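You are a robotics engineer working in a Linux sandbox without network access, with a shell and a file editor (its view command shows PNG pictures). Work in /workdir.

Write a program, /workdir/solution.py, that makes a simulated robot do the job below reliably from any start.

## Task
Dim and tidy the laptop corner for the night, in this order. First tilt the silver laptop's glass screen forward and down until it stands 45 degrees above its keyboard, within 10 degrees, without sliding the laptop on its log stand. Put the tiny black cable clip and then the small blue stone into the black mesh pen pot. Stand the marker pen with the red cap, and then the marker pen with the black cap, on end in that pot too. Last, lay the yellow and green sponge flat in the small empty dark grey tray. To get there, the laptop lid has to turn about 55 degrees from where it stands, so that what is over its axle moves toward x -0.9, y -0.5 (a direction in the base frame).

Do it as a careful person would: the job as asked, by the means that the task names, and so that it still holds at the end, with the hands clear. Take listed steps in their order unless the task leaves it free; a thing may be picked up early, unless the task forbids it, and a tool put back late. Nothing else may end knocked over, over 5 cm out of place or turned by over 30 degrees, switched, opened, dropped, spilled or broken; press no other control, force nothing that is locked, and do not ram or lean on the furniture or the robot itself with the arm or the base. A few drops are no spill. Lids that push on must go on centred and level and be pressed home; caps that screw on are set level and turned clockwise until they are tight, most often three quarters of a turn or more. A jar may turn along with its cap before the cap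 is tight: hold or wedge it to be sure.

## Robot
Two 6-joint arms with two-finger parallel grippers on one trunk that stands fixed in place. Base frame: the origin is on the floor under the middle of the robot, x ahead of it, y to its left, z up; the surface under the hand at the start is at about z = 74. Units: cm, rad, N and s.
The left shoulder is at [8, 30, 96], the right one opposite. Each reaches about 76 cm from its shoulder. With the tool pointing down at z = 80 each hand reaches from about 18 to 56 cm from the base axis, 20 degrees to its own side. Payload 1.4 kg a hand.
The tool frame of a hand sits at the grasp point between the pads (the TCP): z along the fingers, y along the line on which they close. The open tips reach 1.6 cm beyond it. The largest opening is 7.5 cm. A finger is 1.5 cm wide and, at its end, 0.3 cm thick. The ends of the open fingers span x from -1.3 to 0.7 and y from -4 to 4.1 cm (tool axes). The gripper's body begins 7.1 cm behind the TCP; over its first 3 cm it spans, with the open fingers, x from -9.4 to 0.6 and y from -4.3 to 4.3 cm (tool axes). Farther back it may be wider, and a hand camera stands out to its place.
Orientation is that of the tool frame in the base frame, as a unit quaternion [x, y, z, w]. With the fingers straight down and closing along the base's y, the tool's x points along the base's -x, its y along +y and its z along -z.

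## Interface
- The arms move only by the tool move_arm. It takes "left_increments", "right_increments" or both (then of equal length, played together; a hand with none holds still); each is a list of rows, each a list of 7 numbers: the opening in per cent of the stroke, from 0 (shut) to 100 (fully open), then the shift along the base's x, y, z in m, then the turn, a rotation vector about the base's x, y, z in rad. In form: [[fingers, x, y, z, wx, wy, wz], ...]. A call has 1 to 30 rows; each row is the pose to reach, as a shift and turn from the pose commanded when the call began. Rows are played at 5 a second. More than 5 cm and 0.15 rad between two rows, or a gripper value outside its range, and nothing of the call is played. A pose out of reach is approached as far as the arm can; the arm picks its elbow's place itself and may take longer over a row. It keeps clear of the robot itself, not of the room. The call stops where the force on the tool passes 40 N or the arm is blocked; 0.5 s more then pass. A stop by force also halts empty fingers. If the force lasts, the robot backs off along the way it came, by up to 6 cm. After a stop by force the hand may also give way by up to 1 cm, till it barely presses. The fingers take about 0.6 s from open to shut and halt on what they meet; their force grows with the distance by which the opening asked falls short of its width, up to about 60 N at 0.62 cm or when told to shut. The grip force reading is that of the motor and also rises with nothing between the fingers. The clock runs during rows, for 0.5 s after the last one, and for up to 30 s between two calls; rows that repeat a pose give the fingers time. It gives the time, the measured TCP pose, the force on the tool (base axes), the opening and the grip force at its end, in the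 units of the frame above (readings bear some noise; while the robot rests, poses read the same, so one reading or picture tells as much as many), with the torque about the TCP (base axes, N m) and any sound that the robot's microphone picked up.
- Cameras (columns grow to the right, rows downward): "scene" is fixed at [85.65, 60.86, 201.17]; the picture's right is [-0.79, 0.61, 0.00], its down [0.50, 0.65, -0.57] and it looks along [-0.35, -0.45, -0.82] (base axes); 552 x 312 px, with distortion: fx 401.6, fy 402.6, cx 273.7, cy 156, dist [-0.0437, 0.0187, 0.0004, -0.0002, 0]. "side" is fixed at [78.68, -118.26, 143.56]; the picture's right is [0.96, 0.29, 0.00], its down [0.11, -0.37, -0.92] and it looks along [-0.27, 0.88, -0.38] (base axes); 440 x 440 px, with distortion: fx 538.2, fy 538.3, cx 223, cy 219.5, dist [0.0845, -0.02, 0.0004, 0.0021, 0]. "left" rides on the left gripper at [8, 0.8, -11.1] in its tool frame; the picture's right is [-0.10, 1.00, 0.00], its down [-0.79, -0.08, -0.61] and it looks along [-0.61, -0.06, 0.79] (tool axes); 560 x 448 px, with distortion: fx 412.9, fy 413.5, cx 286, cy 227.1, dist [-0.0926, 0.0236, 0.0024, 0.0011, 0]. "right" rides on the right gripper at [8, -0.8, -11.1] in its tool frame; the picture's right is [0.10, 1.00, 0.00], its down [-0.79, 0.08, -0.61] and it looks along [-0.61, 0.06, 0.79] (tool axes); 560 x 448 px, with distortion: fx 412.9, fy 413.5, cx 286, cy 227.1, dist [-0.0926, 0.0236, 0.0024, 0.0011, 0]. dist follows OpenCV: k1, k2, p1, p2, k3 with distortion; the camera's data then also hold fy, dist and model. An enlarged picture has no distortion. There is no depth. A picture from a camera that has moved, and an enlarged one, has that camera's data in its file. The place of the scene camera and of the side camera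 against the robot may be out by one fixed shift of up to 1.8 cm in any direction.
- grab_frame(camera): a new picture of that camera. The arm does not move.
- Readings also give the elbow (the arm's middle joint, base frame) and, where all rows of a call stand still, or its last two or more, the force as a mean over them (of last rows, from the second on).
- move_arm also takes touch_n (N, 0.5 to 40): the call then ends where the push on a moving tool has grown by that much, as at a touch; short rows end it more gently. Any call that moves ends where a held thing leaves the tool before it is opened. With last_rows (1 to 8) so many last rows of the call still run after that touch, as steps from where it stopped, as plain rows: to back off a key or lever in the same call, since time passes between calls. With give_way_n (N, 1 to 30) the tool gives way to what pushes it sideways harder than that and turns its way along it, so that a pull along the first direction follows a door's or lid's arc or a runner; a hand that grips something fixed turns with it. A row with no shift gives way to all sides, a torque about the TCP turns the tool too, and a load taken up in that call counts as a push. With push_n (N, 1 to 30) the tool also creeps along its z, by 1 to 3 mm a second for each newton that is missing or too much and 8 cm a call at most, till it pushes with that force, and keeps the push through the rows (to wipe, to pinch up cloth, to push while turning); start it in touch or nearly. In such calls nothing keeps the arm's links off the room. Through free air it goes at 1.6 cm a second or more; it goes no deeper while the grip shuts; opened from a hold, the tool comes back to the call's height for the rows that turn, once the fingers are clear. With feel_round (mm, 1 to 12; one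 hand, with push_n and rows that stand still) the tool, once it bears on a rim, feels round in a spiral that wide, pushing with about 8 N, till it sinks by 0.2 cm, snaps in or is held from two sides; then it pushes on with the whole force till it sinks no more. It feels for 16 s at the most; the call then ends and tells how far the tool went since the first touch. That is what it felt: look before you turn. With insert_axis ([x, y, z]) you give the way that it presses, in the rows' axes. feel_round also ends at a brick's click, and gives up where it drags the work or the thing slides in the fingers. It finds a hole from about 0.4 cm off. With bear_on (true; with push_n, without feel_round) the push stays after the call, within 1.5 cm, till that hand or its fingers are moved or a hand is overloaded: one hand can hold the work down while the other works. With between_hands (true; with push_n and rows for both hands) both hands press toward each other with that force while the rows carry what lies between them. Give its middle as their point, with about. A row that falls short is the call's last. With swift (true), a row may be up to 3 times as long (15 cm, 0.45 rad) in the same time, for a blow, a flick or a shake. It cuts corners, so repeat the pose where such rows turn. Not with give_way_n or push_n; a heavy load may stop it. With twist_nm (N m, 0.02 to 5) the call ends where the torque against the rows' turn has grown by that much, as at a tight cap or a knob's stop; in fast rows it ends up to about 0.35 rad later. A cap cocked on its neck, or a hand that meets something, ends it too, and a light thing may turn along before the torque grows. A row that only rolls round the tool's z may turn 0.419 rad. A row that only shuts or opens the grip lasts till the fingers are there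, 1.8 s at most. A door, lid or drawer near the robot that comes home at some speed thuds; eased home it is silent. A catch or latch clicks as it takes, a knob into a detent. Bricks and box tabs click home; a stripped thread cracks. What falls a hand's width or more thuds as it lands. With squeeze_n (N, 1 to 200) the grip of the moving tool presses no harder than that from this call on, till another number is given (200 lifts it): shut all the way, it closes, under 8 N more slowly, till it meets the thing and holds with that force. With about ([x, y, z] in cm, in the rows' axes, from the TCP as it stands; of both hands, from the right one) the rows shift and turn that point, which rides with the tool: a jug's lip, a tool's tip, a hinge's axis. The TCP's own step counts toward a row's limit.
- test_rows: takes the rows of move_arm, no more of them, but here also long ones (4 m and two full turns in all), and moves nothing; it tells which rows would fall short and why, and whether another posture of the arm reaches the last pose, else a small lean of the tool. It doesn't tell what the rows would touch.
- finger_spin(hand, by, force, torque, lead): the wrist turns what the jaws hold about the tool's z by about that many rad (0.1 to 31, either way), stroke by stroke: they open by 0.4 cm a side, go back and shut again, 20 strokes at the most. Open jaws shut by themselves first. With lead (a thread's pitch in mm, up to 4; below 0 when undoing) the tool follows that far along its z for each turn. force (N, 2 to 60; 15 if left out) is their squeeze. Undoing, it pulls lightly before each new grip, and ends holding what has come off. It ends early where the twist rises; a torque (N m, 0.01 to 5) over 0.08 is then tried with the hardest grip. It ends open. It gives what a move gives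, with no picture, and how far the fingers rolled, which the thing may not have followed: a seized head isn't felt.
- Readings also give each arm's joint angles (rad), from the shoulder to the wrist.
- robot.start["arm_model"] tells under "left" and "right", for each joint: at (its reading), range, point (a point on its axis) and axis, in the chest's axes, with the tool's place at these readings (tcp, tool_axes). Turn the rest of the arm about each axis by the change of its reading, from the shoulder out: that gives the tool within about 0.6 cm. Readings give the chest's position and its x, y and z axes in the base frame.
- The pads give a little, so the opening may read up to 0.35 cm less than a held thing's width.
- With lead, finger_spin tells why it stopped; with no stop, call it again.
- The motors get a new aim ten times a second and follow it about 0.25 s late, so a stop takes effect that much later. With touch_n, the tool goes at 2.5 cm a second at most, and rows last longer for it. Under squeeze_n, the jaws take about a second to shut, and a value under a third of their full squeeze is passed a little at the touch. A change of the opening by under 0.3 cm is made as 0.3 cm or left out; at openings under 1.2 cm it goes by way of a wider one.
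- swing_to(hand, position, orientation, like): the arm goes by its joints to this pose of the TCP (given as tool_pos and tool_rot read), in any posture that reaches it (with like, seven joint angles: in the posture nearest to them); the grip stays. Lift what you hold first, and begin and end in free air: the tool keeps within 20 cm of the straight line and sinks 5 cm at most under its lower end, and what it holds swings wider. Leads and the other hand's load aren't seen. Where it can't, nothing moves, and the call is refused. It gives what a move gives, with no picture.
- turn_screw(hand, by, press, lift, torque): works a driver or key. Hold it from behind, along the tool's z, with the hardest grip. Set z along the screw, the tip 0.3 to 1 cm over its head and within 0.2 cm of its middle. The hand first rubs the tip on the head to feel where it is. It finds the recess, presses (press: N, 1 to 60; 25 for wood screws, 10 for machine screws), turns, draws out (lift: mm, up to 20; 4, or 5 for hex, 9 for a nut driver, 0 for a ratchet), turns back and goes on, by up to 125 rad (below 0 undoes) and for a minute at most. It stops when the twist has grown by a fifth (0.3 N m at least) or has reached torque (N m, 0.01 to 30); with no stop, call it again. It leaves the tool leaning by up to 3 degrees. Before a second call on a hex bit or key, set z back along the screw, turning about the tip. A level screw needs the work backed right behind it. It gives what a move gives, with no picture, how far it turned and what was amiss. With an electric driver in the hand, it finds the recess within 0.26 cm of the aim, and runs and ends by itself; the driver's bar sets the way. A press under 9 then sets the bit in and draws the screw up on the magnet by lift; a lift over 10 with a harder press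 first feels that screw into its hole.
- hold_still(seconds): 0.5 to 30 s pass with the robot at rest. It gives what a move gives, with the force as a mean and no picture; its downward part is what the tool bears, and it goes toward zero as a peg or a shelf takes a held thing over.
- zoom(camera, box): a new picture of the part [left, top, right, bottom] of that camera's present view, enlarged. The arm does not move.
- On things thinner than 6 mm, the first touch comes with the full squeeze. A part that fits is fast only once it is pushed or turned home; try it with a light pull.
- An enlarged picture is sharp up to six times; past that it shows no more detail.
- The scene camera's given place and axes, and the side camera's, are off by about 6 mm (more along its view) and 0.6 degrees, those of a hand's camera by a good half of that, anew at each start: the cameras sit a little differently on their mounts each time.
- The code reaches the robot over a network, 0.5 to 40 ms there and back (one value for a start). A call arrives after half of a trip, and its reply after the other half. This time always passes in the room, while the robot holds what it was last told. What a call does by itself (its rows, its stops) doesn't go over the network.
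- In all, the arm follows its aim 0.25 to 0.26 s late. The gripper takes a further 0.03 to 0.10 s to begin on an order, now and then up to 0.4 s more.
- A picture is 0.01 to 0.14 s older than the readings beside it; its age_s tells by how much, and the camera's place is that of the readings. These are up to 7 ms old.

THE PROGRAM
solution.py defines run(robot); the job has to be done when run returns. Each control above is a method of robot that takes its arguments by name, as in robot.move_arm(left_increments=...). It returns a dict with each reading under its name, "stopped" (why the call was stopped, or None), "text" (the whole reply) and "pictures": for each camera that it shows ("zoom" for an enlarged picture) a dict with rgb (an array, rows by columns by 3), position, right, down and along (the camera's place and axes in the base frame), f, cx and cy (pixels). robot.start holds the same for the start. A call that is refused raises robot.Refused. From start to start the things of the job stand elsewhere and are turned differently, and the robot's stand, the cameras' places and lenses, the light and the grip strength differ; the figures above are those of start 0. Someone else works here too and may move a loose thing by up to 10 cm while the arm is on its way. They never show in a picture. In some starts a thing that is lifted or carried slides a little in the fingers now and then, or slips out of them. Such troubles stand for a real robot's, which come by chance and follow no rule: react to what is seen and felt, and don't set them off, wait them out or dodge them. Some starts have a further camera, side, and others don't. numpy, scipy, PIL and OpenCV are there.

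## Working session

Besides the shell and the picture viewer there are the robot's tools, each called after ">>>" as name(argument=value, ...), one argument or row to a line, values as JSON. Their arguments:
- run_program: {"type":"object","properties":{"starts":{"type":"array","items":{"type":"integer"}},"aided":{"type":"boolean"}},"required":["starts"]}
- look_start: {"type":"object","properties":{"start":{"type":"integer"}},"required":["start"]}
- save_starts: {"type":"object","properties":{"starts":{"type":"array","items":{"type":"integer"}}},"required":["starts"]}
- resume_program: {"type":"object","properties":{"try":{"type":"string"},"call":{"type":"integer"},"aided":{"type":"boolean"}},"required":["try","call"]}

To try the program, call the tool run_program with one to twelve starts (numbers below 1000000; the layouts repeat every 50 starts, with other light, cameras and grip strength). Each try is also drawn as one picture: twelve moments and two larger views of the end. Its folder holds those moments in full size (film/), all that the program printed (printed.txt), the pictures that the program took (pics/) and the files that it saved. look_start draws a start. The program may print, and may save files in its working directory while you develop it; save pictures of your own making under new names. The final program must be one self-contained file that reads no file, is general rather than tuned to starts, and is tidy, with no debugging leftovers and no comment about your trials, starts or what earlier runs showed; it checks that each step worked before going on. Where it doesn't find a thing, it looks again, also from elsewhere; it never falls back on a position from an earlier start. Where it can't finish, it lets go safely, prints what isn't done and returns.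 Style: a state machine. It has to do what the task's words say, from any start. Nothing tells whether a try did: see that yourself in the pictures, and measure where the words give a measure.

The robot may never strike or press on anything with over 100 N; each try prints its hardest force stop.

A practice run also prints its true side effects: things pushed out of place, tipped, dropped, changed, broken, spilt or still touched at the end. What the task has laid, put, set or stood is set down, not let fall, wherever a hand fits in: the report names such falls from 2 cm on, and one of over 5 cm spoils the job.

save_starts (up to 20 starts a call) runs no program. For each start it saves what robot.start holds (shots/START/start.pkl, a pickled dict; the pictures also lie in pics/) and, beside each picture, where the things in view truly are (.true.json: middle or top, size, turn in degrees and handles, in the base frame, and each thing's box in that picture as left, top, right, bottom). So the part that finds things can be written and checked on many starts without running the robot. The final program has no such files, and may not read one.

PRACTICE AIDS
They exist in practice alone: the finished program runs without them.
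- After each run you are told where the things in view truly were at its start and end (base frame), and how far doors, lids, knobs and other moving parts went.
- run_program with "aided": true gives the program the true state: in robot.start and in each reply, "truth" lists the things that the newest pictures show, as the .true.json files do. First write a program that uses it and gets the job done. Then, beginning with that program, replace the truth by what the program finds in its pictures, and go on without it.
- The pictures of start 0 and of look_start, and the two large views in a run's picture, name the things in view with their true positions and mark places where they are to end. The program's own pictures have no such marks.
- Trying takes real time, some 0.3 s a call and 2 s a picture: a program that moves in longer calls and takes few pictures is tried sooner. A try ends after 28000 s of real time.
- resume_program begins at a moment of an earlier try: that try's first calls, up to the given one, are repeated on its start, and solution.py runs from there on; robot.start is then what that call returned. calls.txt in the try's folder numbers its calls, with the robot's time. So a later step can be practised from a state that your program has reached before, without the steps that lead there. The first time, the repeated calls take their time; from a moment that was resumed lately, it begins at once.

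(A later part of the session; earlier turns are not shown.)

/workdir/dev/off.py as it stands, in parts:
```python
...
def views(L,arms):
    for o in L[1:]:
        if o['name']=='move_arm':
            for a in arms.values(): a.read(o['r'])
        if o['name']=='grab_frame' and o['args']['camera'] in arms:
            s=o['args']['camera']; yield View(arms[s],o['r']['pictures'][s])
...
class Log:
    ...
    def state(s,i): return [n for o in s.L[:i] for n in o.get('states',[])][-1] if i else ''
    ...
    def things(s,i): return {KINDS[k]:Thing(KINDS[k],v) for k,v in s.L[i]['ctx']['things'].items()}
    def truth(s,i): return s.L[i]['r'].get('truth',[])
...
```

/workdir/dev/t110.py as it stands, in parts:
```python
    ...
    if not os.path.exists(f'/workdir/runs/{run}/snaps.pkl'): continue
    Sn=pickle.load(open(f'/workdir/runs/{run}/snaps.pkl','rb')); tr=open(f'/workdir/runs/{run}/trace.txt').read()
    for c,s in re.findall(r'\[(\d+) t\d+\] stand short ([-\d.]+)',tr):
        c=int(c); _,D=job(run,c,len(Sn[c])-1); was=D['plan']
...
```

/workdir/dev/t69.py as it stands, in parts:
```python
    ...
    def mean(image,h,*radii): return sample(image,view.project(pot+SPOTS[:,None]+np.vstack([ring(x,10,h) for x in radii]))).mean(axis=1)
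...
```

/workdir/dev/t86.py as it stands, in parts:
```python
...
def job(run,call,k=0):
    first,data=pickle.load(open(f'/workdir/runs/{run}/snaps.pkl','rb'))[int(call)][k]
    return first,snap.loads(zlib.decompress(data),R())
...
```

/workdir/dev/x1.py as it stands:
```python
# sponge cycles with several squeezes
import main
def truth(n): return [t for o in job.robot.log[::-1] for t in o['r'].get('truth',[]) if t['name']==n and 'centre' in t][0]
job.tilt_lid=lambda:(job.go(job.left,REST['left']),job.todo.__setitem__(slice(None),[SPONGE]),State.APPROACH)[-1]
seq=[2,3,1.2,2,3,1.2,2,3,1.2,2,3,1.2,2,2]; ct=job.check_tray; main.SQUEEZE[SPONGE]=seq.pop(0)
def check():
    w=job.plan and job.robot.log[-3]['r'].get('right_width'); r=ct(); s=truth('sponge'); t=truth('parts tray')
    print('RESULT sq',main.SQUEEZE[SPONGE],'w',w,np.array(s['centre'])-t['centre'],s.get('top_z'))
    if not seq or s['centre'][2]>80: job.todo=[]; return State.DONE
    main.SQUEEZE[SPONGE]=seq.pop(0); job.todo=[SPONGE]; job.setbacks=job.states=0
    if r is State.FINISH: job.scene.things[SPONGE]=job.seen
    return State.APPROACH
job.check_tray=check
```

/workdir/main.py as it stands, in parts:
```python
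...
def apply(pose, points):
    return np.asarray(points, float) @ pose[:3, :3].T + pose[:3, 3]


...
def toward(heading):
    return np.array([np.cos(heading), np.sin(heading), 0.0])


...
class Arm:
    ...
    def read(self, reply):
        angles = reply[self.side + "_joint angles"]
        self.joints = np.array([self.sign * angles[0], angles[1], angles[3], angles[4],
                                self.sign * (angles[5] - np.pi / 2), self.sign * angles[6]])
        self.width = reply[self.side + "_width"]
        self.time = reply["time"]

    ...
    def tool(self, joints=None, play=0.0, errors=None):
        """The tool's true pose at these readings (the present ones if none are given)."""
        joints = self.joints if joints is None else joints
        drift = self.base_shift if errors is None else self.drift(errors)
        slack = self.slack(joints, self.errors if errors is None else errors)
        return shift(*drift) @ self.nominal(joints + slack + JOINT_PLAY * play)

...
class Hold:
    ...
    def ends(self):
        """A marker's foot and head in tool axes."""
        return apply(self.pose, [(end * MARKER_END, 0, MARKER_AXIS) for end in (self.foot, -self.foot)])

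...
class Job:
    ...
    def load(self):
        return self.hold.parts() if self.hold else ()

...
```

>>> resume_program(
  try="056_start304",
  call=109,
  aided=true,
)

```text
start 304: the program ran to its end; ended at 535 s after 90 calls; force stops 0; side effects: none; picture: runs/059_start304/film.png
truly, at the start (base frame, cm): laptop lid middle [59.0, 27.9, 95.8], turned to 100.1 degrees (shut 0.0, open 125.0); cable clip middle [34.2, -19.5, 75.1], turned -96.0 degrees; pen pot middle [55.4, -9.0, 78.9], turned 78.0 degrees; blue stone middle [42.9, -8.3, 75.2], turned 22.0 degrees; marker pen middle [35.6, -30.4, 74.9], turned 143.0 degrees; pen pot top [55.4, -9.0, 74.4], turned 78.0 degrees; marker pen middle [47.6, -15.3, 74.9], turned 88.0 degrees; sponge middle [31.6, -10.1, 75.6]; parts tray top [56.0, -22.0, 74.3], turned -90.0 degrees; laptop function key middle [40.8, 30.1, 84.2], slid to -0.0 (shut 0.0, open 0.2); laptop control key middle [39.7, 32.0, 84.2], slid to -0.0 (shut 0.0, open 0.2); laptop alt key middle [41.9, 28.2, 84.2], slid to -0.0 (shut 0.0, open 0.2); laptop shift key middle [42.1, 32.1, 84.2], slid to -0.0 (shut 0.0, open 0.2); laptop z key middle [43.8, 29.3, 84.2], slid to -0.0 (shut 0.0, open 0.2); laptop a key middle [44.6, 32.3, 84.2], slid to -0.0 (shut 0.0, open 0.2); laptop caps key middle [43.5, 34.2, 84.2], slid to -0.0 (shut 0.0, open 0.2)
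truly, at the end (base frame, cm): laptop lid middle [50.5, 23.0, 92.9], turned to 46.2 degrees (shut 0.0, open 125.0); cable clip middle [53.2, -8.1, 75.2], turned 0.0 degrees; pen pot middle [55.5, -8.2, 78.9], turned 84.0 degrees; blue stone middle [56.1, -6.3, 75.6], turned -53.0 degrees; marker pen middle [55.2, -10.2, 81.2], turned 88.0 degrees; pen pot top [55.5, -8.2, 74.4], turned 84.0 degrees; marker pen middle [57.8, -7.3, 81.1], turned -97.0 degrees; sponge middle [31.6, -10.1, 75.6]; parts tray top [56.0, -22.0, 74.3], turned -90.0 degrees; laptop right key middle [52.9, 9.2, 84.2], slid to -0.0 (shut 0.0, open 0.2); laptop down key middle [51.8, 11.1, 84.2], slid to -0.0 (shut 0.0, open 0.2); laptop up key middle [54.7, 10.3, 84.2], slid to -0.0 (shut 0.0, open 0.2); laptop left key middle [50.7, 13.0, 84.2], slid to -0.0 (shut 0.0, open 0.2); laptop slash key middle [53.6, 12.2, 84.2], slid to -0.0 (shut 0.0, open 0.2); laptop enter key middle [56.1, 12.3, 84.2], slid to -0.0 (shut 0.0, open 0.2); laptop full stop key middle [52.5, 14.1, 84.2], slid to -0.0 (shut 0.0, open 0.2)
truly, parts that move: laptop lid turns from 0 (shut) to 125 (open) degrees: 100.1 at the start, 46.2 to 100.1 on the way, 46.2 at the end; laptop function key slides from 0 (shut) to 2 (open) mm: -0 at the start, -0 to -0 on the way, -0 at the end; laptop control key slides from 0 (shut) to 2 (open) mm: -0 at the start, -0 to -0 on the way, -0 at the end; laptop alt key slides from 0 (shut) to 2 (open) mm: -0 at the start, -0 to -0 on the way, -0 at the end; laptop shift key slides from 0 (shut) to 2 (open) mm: -0 at the start, -0 to -0 on the way, -0 at the end; laptop z key slides from 0 (shut) to 2 (open) mm: -0 at the start, -0 to -0 on the way, -0 at the end; laptop a key slides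 from 0 (shut) to 2 (open) mm: -0 at the start, -0 to -0 on the way, -0 at the end; laptop caps key slides from 0 (shut) to 2 (open) mm: -0 at the start, -0 to -0 on the way, -0 at the end
{'OPENBLAS_NUM_THREADS': '1', 'OMP_NUM_THREADS': '1'} 2
Setback in GRASP: stopped in row 7 (right hand): the held thing left the tool; the commanded pose is now the measured one
Setback in GRASP: stopped in row 7 (right hand): the held thing left the tool; the commanded pose is now the measured one
cpu 65 calls 91 MB 367
```

```bash
cd /workdir && grep -h "short\|ends" runs/059_start304/trace.txt | cut -c1-200
```

```text
[109 t273] survey [109 t273] stand short 1.76 spot [ 1.98 -1.98  0.4 ] score 5.7
short -0.14 spot [ 0.35 -2.68  0.4 ] score 5.7
ends [ 0.26 -1.04  0.68  0.38 -2.58 14.03]
[178 t476] stand short 0.1 spot [ 2.7  -0.72  0.4 ] score 2.5
ends [ 1.67 -0.37  0.47  2.25  1.35 13.78]
```

```bash
cd /workdir/dev; uptime; ps aux --sort=-%cpu | head -4 | cut -c1-150; cat > t111.py <<'EOF'
from off import *
G=Log(sys.argv[1])
for i in range(int(sys.argv[2]),int(sys.argv[3])):
    o=G.L[i]; T=[t for t in G.truth(i) if 'centre' in t]; P=[t for t in T if t['name']=='pen pot']
    if not P or o['name']!='move_arm': continue
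    p=np.array(P[0]['centre'])*[1,1,0]+[0,0,74]; s=f"{i} pot {p[:2]} tcp {np.array(o['r']['right_tool_pos'])-p}"
    for t in T:
        if t['name']=='blue stone': s+=f" stone {(np.array(t['centre'])-p)[:2]}"
        if t['name']=='marker pen':
            a=np.radians(t['tilt']); ax=np.r_[np.cos(a)*toward(np.radians(t['yaw']))[:2],np.sin(a)]; c=np.array(t['centre'])-p
            s+=f" | pen {c.round(1)} t{t['tilt']} y{t['yaw']:.0f}"
    print(s.replace('  ',' '))
EOF
python3 t111.py 058_start304 9 46
```

```text
 23:29:40 up 17:31,  0 users,  load average: 0.09, 0.12, 0.09
USER       PID %CPU %MEM    VSZ   RSS TTY      STAT START   TIME COMMAND
root        51  0.6  0.0      0     0 ?        S    05:58   7:13 [kswapd0]
root        43  0.3  0.0      0     0 ?        SN   05:58   4:07 [khugepaged]
10 pot [56.8 -8.3] tcp [-1.88 5.29 24.73] stone [0.9 1.1] | pen [-1.1 -1.3 7.1] t90 y18 | pen [-0.9 4. 20.6] t99 y-60
11 pot [56.8 -8.3] tcp [-1.77 5.22 23.02] stone [0.9 1.1] | pen [-1.1 -1.3 7.1] t90 y18 | pen [-0.8 3.9 18.9] t99 y-61
12 pot [56.8 -8.3] tcp [-1.93 5.44 21.08] stone [0.9 1.1] | pen [-1.1 -1.3 7.1] t90 y18 | pen [-0.9 3.8 16.6] t98 y-64
13 pot [56.8 -8.3] tcp [-1.73 5.24 19.22] stone [0.9 1.1] | pen [-1.1 -1.3 7.1] t90 y18 | pen [-0.9 3.8 14.8] t98 y-64
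14 pot [56.8 -8.3] tcp [-0.65 4.62 17. ] stone [0.9 1.1] | pen [-1.1 -1.3 7.1] t90 y18 | pen [ 0.2 3.2 12.6] t97 y-64
15 pot [56.8 -8.3] tcp [ 0.08 3.06 14.42] stone [0.9 1.1] | pen [-1.1 -1.3 7.1] t90 y18 | pen [ 1.  1.6 10. ] t98 y-64
16 pot [57. -8.3] tcp [ 0.09 3.17 13.65] stone [1.2 1.2] | pen [-1.1 -1.3 7.1] t90 y19 | pen [1.2 1.7 9.3] t100 y-58
17 pot [57.1 -8.3] tcp [ 0.05 3.29 13.57] stone [1.2 1.2] | pen [-1.1 -1.3 7.1] t90 y20 | pen [1.2 1.8 9.3] t100 y-59
18 pot [57.1 -8.3] tcp [ 0.04 3.39 13.74] stone [1.2 1.2] | pen [-1.1 -1.3 7.1] t90 y19 | pen [1.2 1.9 9.3] t100 y-58
19 pot [57.1 -8.3] tcp [-0.44 2.83 13.7 ] stone [1.1 1.2] | pen [-1.1 -1.3 7.1] t90 y19 | pen [0.4 1.4 9.2] t97 y-66
20 pot [57.1 -8.3] tcp [-0.17 3.13 13.64] stone [1.1 1.2] | pen [-2.4 -0.3 7.1] t95 y-42 | pen [0.2 1. 9.1] t89 y-88
21 pot [57.1 -8.3] tcp [ 0.26 2.96 13.52] stone [1.1 1.2] | pen [-1.3 1.4 6.8] t80 y-90 | pen [0.6 1.1 9.1] t90 y-85
22 pot [57.1 -8.3] tcp [ 0.29 3.33 13.21] stone [1.2 1.4] | pen [-1.2 1.2 6.7] t77 y-92 | pen [0.9 1.3 8.8] t92 y-82
23 pot [57.1 -8.3] tcp [ 0.35 3.32 13.36] stone [1.2 1.4] | pen [-1.2 1.1 6.7] t77 y-92 | pen [0.8 1.3 8.9] t92 y-82
24 pot [57.1 -8.3] tcp [-2.26 5.18 25.19] stone [1.2 1.4] | pen [-1.3 1.1 6.7] t78 y-91 | pen [-1.4 3.4 20.5] t96 y-68
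25 pot [57.1 -8.3] tcp [ -2.44 -10.78 15.8 ] stone [1.2 1.4] | pen [-1.3 1.1 6.7] t78 y-91 | pen [ -5.9 -11.9 11.5] t43 y-157
27 pot [57.1 -8.3] tcp [-16.32  5.67 18.4 ] stone [1.2 1.4] | pen [-1.3 1.1 6.7] t78 y-91 | pen [-19.7  4.4 14.1] t43 y-155
29 pot [57.1 -8.3] tcp [ 0.24 -1.39 26.15] stone [1.2 1.4] | pen [-1.3 1.1 6.7] t78 y-91 | pen [ 1. -0.3 21.3] t98 y40
31 pot [57.1 -8.3] tcp [ 0.08 -1.96 25.47] stone [1.2 1.4] | pen [-1.3 1.1 6.7] t78 y-91 | pen [ 0.8 -0.9 20.6] t98 y41
32 pot [57.1 -8.3] tcp [ 0.18 -1.81 23.62] stone [1.2 1.4] | pen [-1.3 1.1 6.7] t78 y-91 | pen [ 0.9 -0.9 18.8] t97 y42
33 pot [57.1 -8.3] tcp [ 0.08 -1.9 21.91] stone [1.2 1.4] | pen [-1.3 1.1 6.7] t78 y-91 | pen [ 0.8 -0.9 17.1] t97 y44
34 pot [57.1 -8.3] tcp [ 0.16 -1.9 19.71] stone [1.2 1.4] | pen [-1.3 1.1 6.7] t78 y-91 | pen [ 0.8 -0.9 14.9] t97 y42
35 pot [57.1 -8.3] tcp [ 1.49 -1.68 17.7 ] stone [1.3 1.4] | pen [-1.2 1.1 6.7] t78 y-91 | pen [ 2.1 -0.6 12.9] t97 y45
36 pot [57.5 -8.2] tcp [ 1.3 -1.04 14.79] stone [1.2 1.4] | pen [-0.3 1.1 6.6] t69 y-106 | pen [ 2.1 -0.3 9.9] t97 y42
37 pot [58.3 -8.1] tcp [ 0.92 -1.32 14.29] stone [1.1 1.5] | pen [-0.4 1.2 6.6] t69 y-103 | pen [ 1.8 -0.2 9.6] t99 y38
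38 pot [58.4 -8. ] tcp [ 0.84 -1.35 14.18] stone [1.1 1.4] | pen [-0.4 1.1 6.6] t69 y-103 | pen [ 1.8 -0.3 9.5] t100 y37
39 pot [58.4 -8. ] tcp [ 0.9 -1.39 14.34] stone [1.1 1.4] | pen [-0.4 1.1 6.6] t69 y-103 | pen [ 1.8 -0.3 9.6] t100 y37
40 pot [58.4 -8. ] tcp [ 0.86 -0.92 14.34] stone [1.1 1.4] | pen [-1.8 0.6 6.7] t74 y-90 | pen [ 0.6 -0.8 9.1] t84 y-162
41 pot [58.4 -8. ] tcp [ 0.98 -0.8 14.79] stone [1.1 1.4] | pen [-1.7 0.7 6.7] t73 y-90 | pen [ 0.8 -0.6 9.6] t85 y-167
42 pot [58.4 -8. ] tcp [ 0.89 -0.52 14.73] stone [1.1 1.4] | pen [-1.7 0.7 6.7] t73 y-90 | pen [ 0.7 -0.3 9.6] t85 y-168
43 pot [58.4 -8. ] tcp [ 1.01 -0.5 14.87] stone [1.1 1.4] | pen [-0.7 0.8 6.5] t62 y-108 | pen [1.7 0.2 7. ] t71 y-141
44 pot [58.4 -8. ] tcp [ 1.64 -0.53 20.68] stone [1.1 1.4] | pen [-0.7 0.8 6.5] t62 y-108 | pen [1.7 0.2 7. ] t71 y-141
45 pot [58.4 -8. ] tcp [ 1.68 -0.5 20.83] stone [1.1 1.4] | pen [-0.7 0.8 6.5] t62 y-108 | pen [1.7 0.2 7. ] t71 y-141
```

```bash
cd /workdir/dev; cat > t112.py <<'EOF'
from t86 import *
import re,os
rows=[]
for run in sys.argv[1:]:
    if not os.path.exists(f'/workdir/runs/{run}/snaps.pkl'): continue
    Sn=pickle.load(open(f'/workdir/runs/{run}/snaps.pkl','rb')); tr=open(f'/workdir/runs/{run}/trace.txt').read(); G=Log(run); base=getattr(G,'base',0)
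    for c,s in re.findall(r'\[(\d+) t\d+\] stand short ([-\d.]+)',tr):
        c=int(c); _,D=job(run,c,len(Sn[c])-1); S=D['scene']; a=D['right']; h=D['hold']; i=c-base+3
        a.read(G.L[i]['r']); T=[t for t in G.truth(i) if 'centre' in t]; P=[t for t in T if t['name']=='pen pot']; M=[t for t in T if t['name']=='marker pen' and t['centre'][2]>84]
        if not P or not M: continue
        t=M[0]; tl=np.radians(t['tilt']); ax=np.r_[np.cos(tl)*toward(np.radians(t['yaw']))[:2],np.sin(tl)]; ax*=np.sign(ax[2])
        e=apply(a.tool(),h.ends()); pe=S.things[POT].state[:3]; pt=np.array(P[0]['centre'])*[1,1,0]+[0,0,74]
        prev=max(k for k,l in Sn.items() if k<=c and any(n=='offer' for n,_ in l)); _,D0=job(run,prev,[n for n,_ in Sn[prev]].index('offer'))
        e0=apply(a.tool(),D0['hold'].ends()); p0=D0['scene'].things[POT].state[:3]
        m=np.array(t['centre']); L=D['left'].tool()[:3,3]-pt; L=L[:2]/np.linalg.norm(L[:2])
        rows.append((run,c,float(s),m-e.mean(0),pt-pe,m-e0.mean(0),pt-p0,L))
pickle.dump(rows,open('/tmp/rows.pkl','wb'))
EOF
python3 t112.py $(ls ../runs | grep -E '^(04[4589]|05[04568])_'); cat > /tmp/s.py <<'EOF'
import pickle,numpy as np
np.set_printoptions(precision=2,suppress=True,linewidth=170)
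R=pickle.load(open('/tmp/rows.pkl','rb')); M,P,M0,P0=(np.array([r[k] for r in R]) for k in (3,4,5,6))
print(len(R))
for n,x in (('marker',M),('pot',P),('rel',M-P),('marker0',M0),('pot0',P0),('rel0',M0-P0),('M-P0',M-P0),('M0-P',M0-P),('half',(M+M0-P-P0)/2)): print(n,x.mean(0),x.std(0),np.percentile(abs(x),95,axis=0))
for r in R:
    if abs((r[3]-r[4])[:2]).max()>.65: print(r[0],r[1],r[2],'m',r[3],'p',r[4],'m0',r[5],'p0',r[6],r[7])
EOF
python3 /tmp/s.py
```

```text
99
marker [-0.39 -0.35  0.19] [0.24 0.33 1.08] [0.71 0.87 0.46]
pot [-0.15 -0.45 -0.04] [0.34 0.26 0.14] [0.68 0.94 0.26]
rel [-0.24  0.1   0.23] [0.29 0.34 1.11] [0.77 0.63 0.58]
marker0 [-0.24 -0.3   0.17] [0.48 0.39 1.12] [0.82 0.81 0.64]
pot0 [-0.14 -0.44 -0.04] [0.25 0.2  0.14] [0.48 0.84 0.26]
rel0 [-0.09  0.14  0.21] [0.53 0.37 1.14] [0.82 0.67 0.66]
M-P0 [-0.25  0.09  0.23] [0.24 0.31 1.11] [0.66 0.47 0.58]
M0-P [-0.08  0.15  0.21] [0.57 0.39 1.14] [0.93 0.68 0.66]
half [-0.16  0.12  0.22] [0.35 0.33 1.12] [0.69 0.6  0.52]
044_start68 96 -0.05 m [-0.48 -2.21  9.13] p [ 0.29 -0.36 -0.2 ] m0 [-0.53 -2.29  9.48] p0 [ 0.08 -0.36 -0.2 ] [-0.77  0.64]
044_start69 149 0.28 m [ 0.09 -0.23  0.08] p [-0.72 -0.34  0.31] m0 [-0.25 -0.38 -0.08] p0 [-0.19 -0.55  0.31] [-0.88  0.47]
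045_start163 98 -0.05 m [-0.27 -0.21  0.31] p [ 0.38 -0.73 -0.25] m0 [-0.56 -0.32  0.16] p0 [ 0.32 -0.45 -0.25] [-0.64  0.76]
045_start163 134 -0.08 m [-0.33 -0.08  0.18] p [ 0.44 -0.52 -0.31] m0 [-0.26 -0.05  0.25] p0 [ 0.33 -0.3  -0.31] [-0.65  0.76]
049_start104 136 1.21 m [-1.01 -0.3   0.28] p [-0.24 -0.3  -0.04] m0 [-0.59 -0.1  -0.03] p0 [-0.24 -0.41 -0.04] [-0.77  0.64]
049_start170 98 -0.07 m [-0.27 -0.07  0.25] p [ 0.44 -0.18 -0.21] m0 [-0.53 -0.36 -0.04] p0 [-0.14 -0.23 -0.21] [-0.89  0.45]
050_start214 129 -0.14 m [-0.39  1.01  5.6 ] p [-0.25 -0.32 -0.1 ] m0 [2.2  1.79 5.61] p0 [-0.19 -0.27 -0.1 ] [-0.64  0.77]
054_start231 190 0.09 m [-0.45 -0.24  0.36] p [ 0.43 -0.86 -0.21] m0 [-0.43 -0.27  0.14] p0 [ 0.17 -0.38 -0.21] [-0.77  0.63]
054_start234 186 0.01 m [-0.22 -0.16  0.17] p [ 0.85 -0.99 -0.18] m0 [-0.34 -0.33  0.36] p0 [ 0.96 -1.05 -0.18] [-0.64  0.77]
055_start271 134 -0.17 m [-0.35 -0.29  0.18] p [ 0.04 -0.94 -0.15] m0 [-0.56 -0.33 -0.05] p0 [-0.01 -0.57 -0.15] [-0.66  0.75]
056_start304 109 1.71 m [-0.51 -0.02  0.39] p [-0.01 -0.8  -0.15] m0 [-0.41 -0.08 -0.23] p0 [-0.01 -0.48 -0.15] [-0.64  0.77]
```

```bash
cd /workdir && wc -l src/*.py && cat build.sh
```

```text
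   118 src/p1_geometry.py
   243 src/p2_arm.py
   670 src/p3_vision.py
   240 src/p4_scene.py
   477 src/p5_plans.py
   544 src/p6_job.py
  2292 total
#!/bin/sh
# ./build.sh [final | RUN CALL [STATE]]   (EXP=x1.py STOP=approach in the environment)
cd /workdir; cat src/p*.py > main.py; python3 -c "import ast;ast.parse(open('main.py').read())"
if [ "$1" = final ]; then grep -v "# dev$" main.py > solution.py; python3 -c "import ast;ast.parse(open('solution.py').read())"; exit; fi
cp dev/wrap.py solution.py
if [ -n "$2" ]; then sed -i "s/^RESUME=None/RESUME=('$1',$2,'$3')/" solution.py; fi
if [ -n "$EXP" ]; then sed -i "s/^EXP=None/EXP='$EXP'/" solution.py; fi
if [ -n "$STOP" ]; then sed -i "s/^STOP=None/STOP='$STOP'/" solution.py; fi
```

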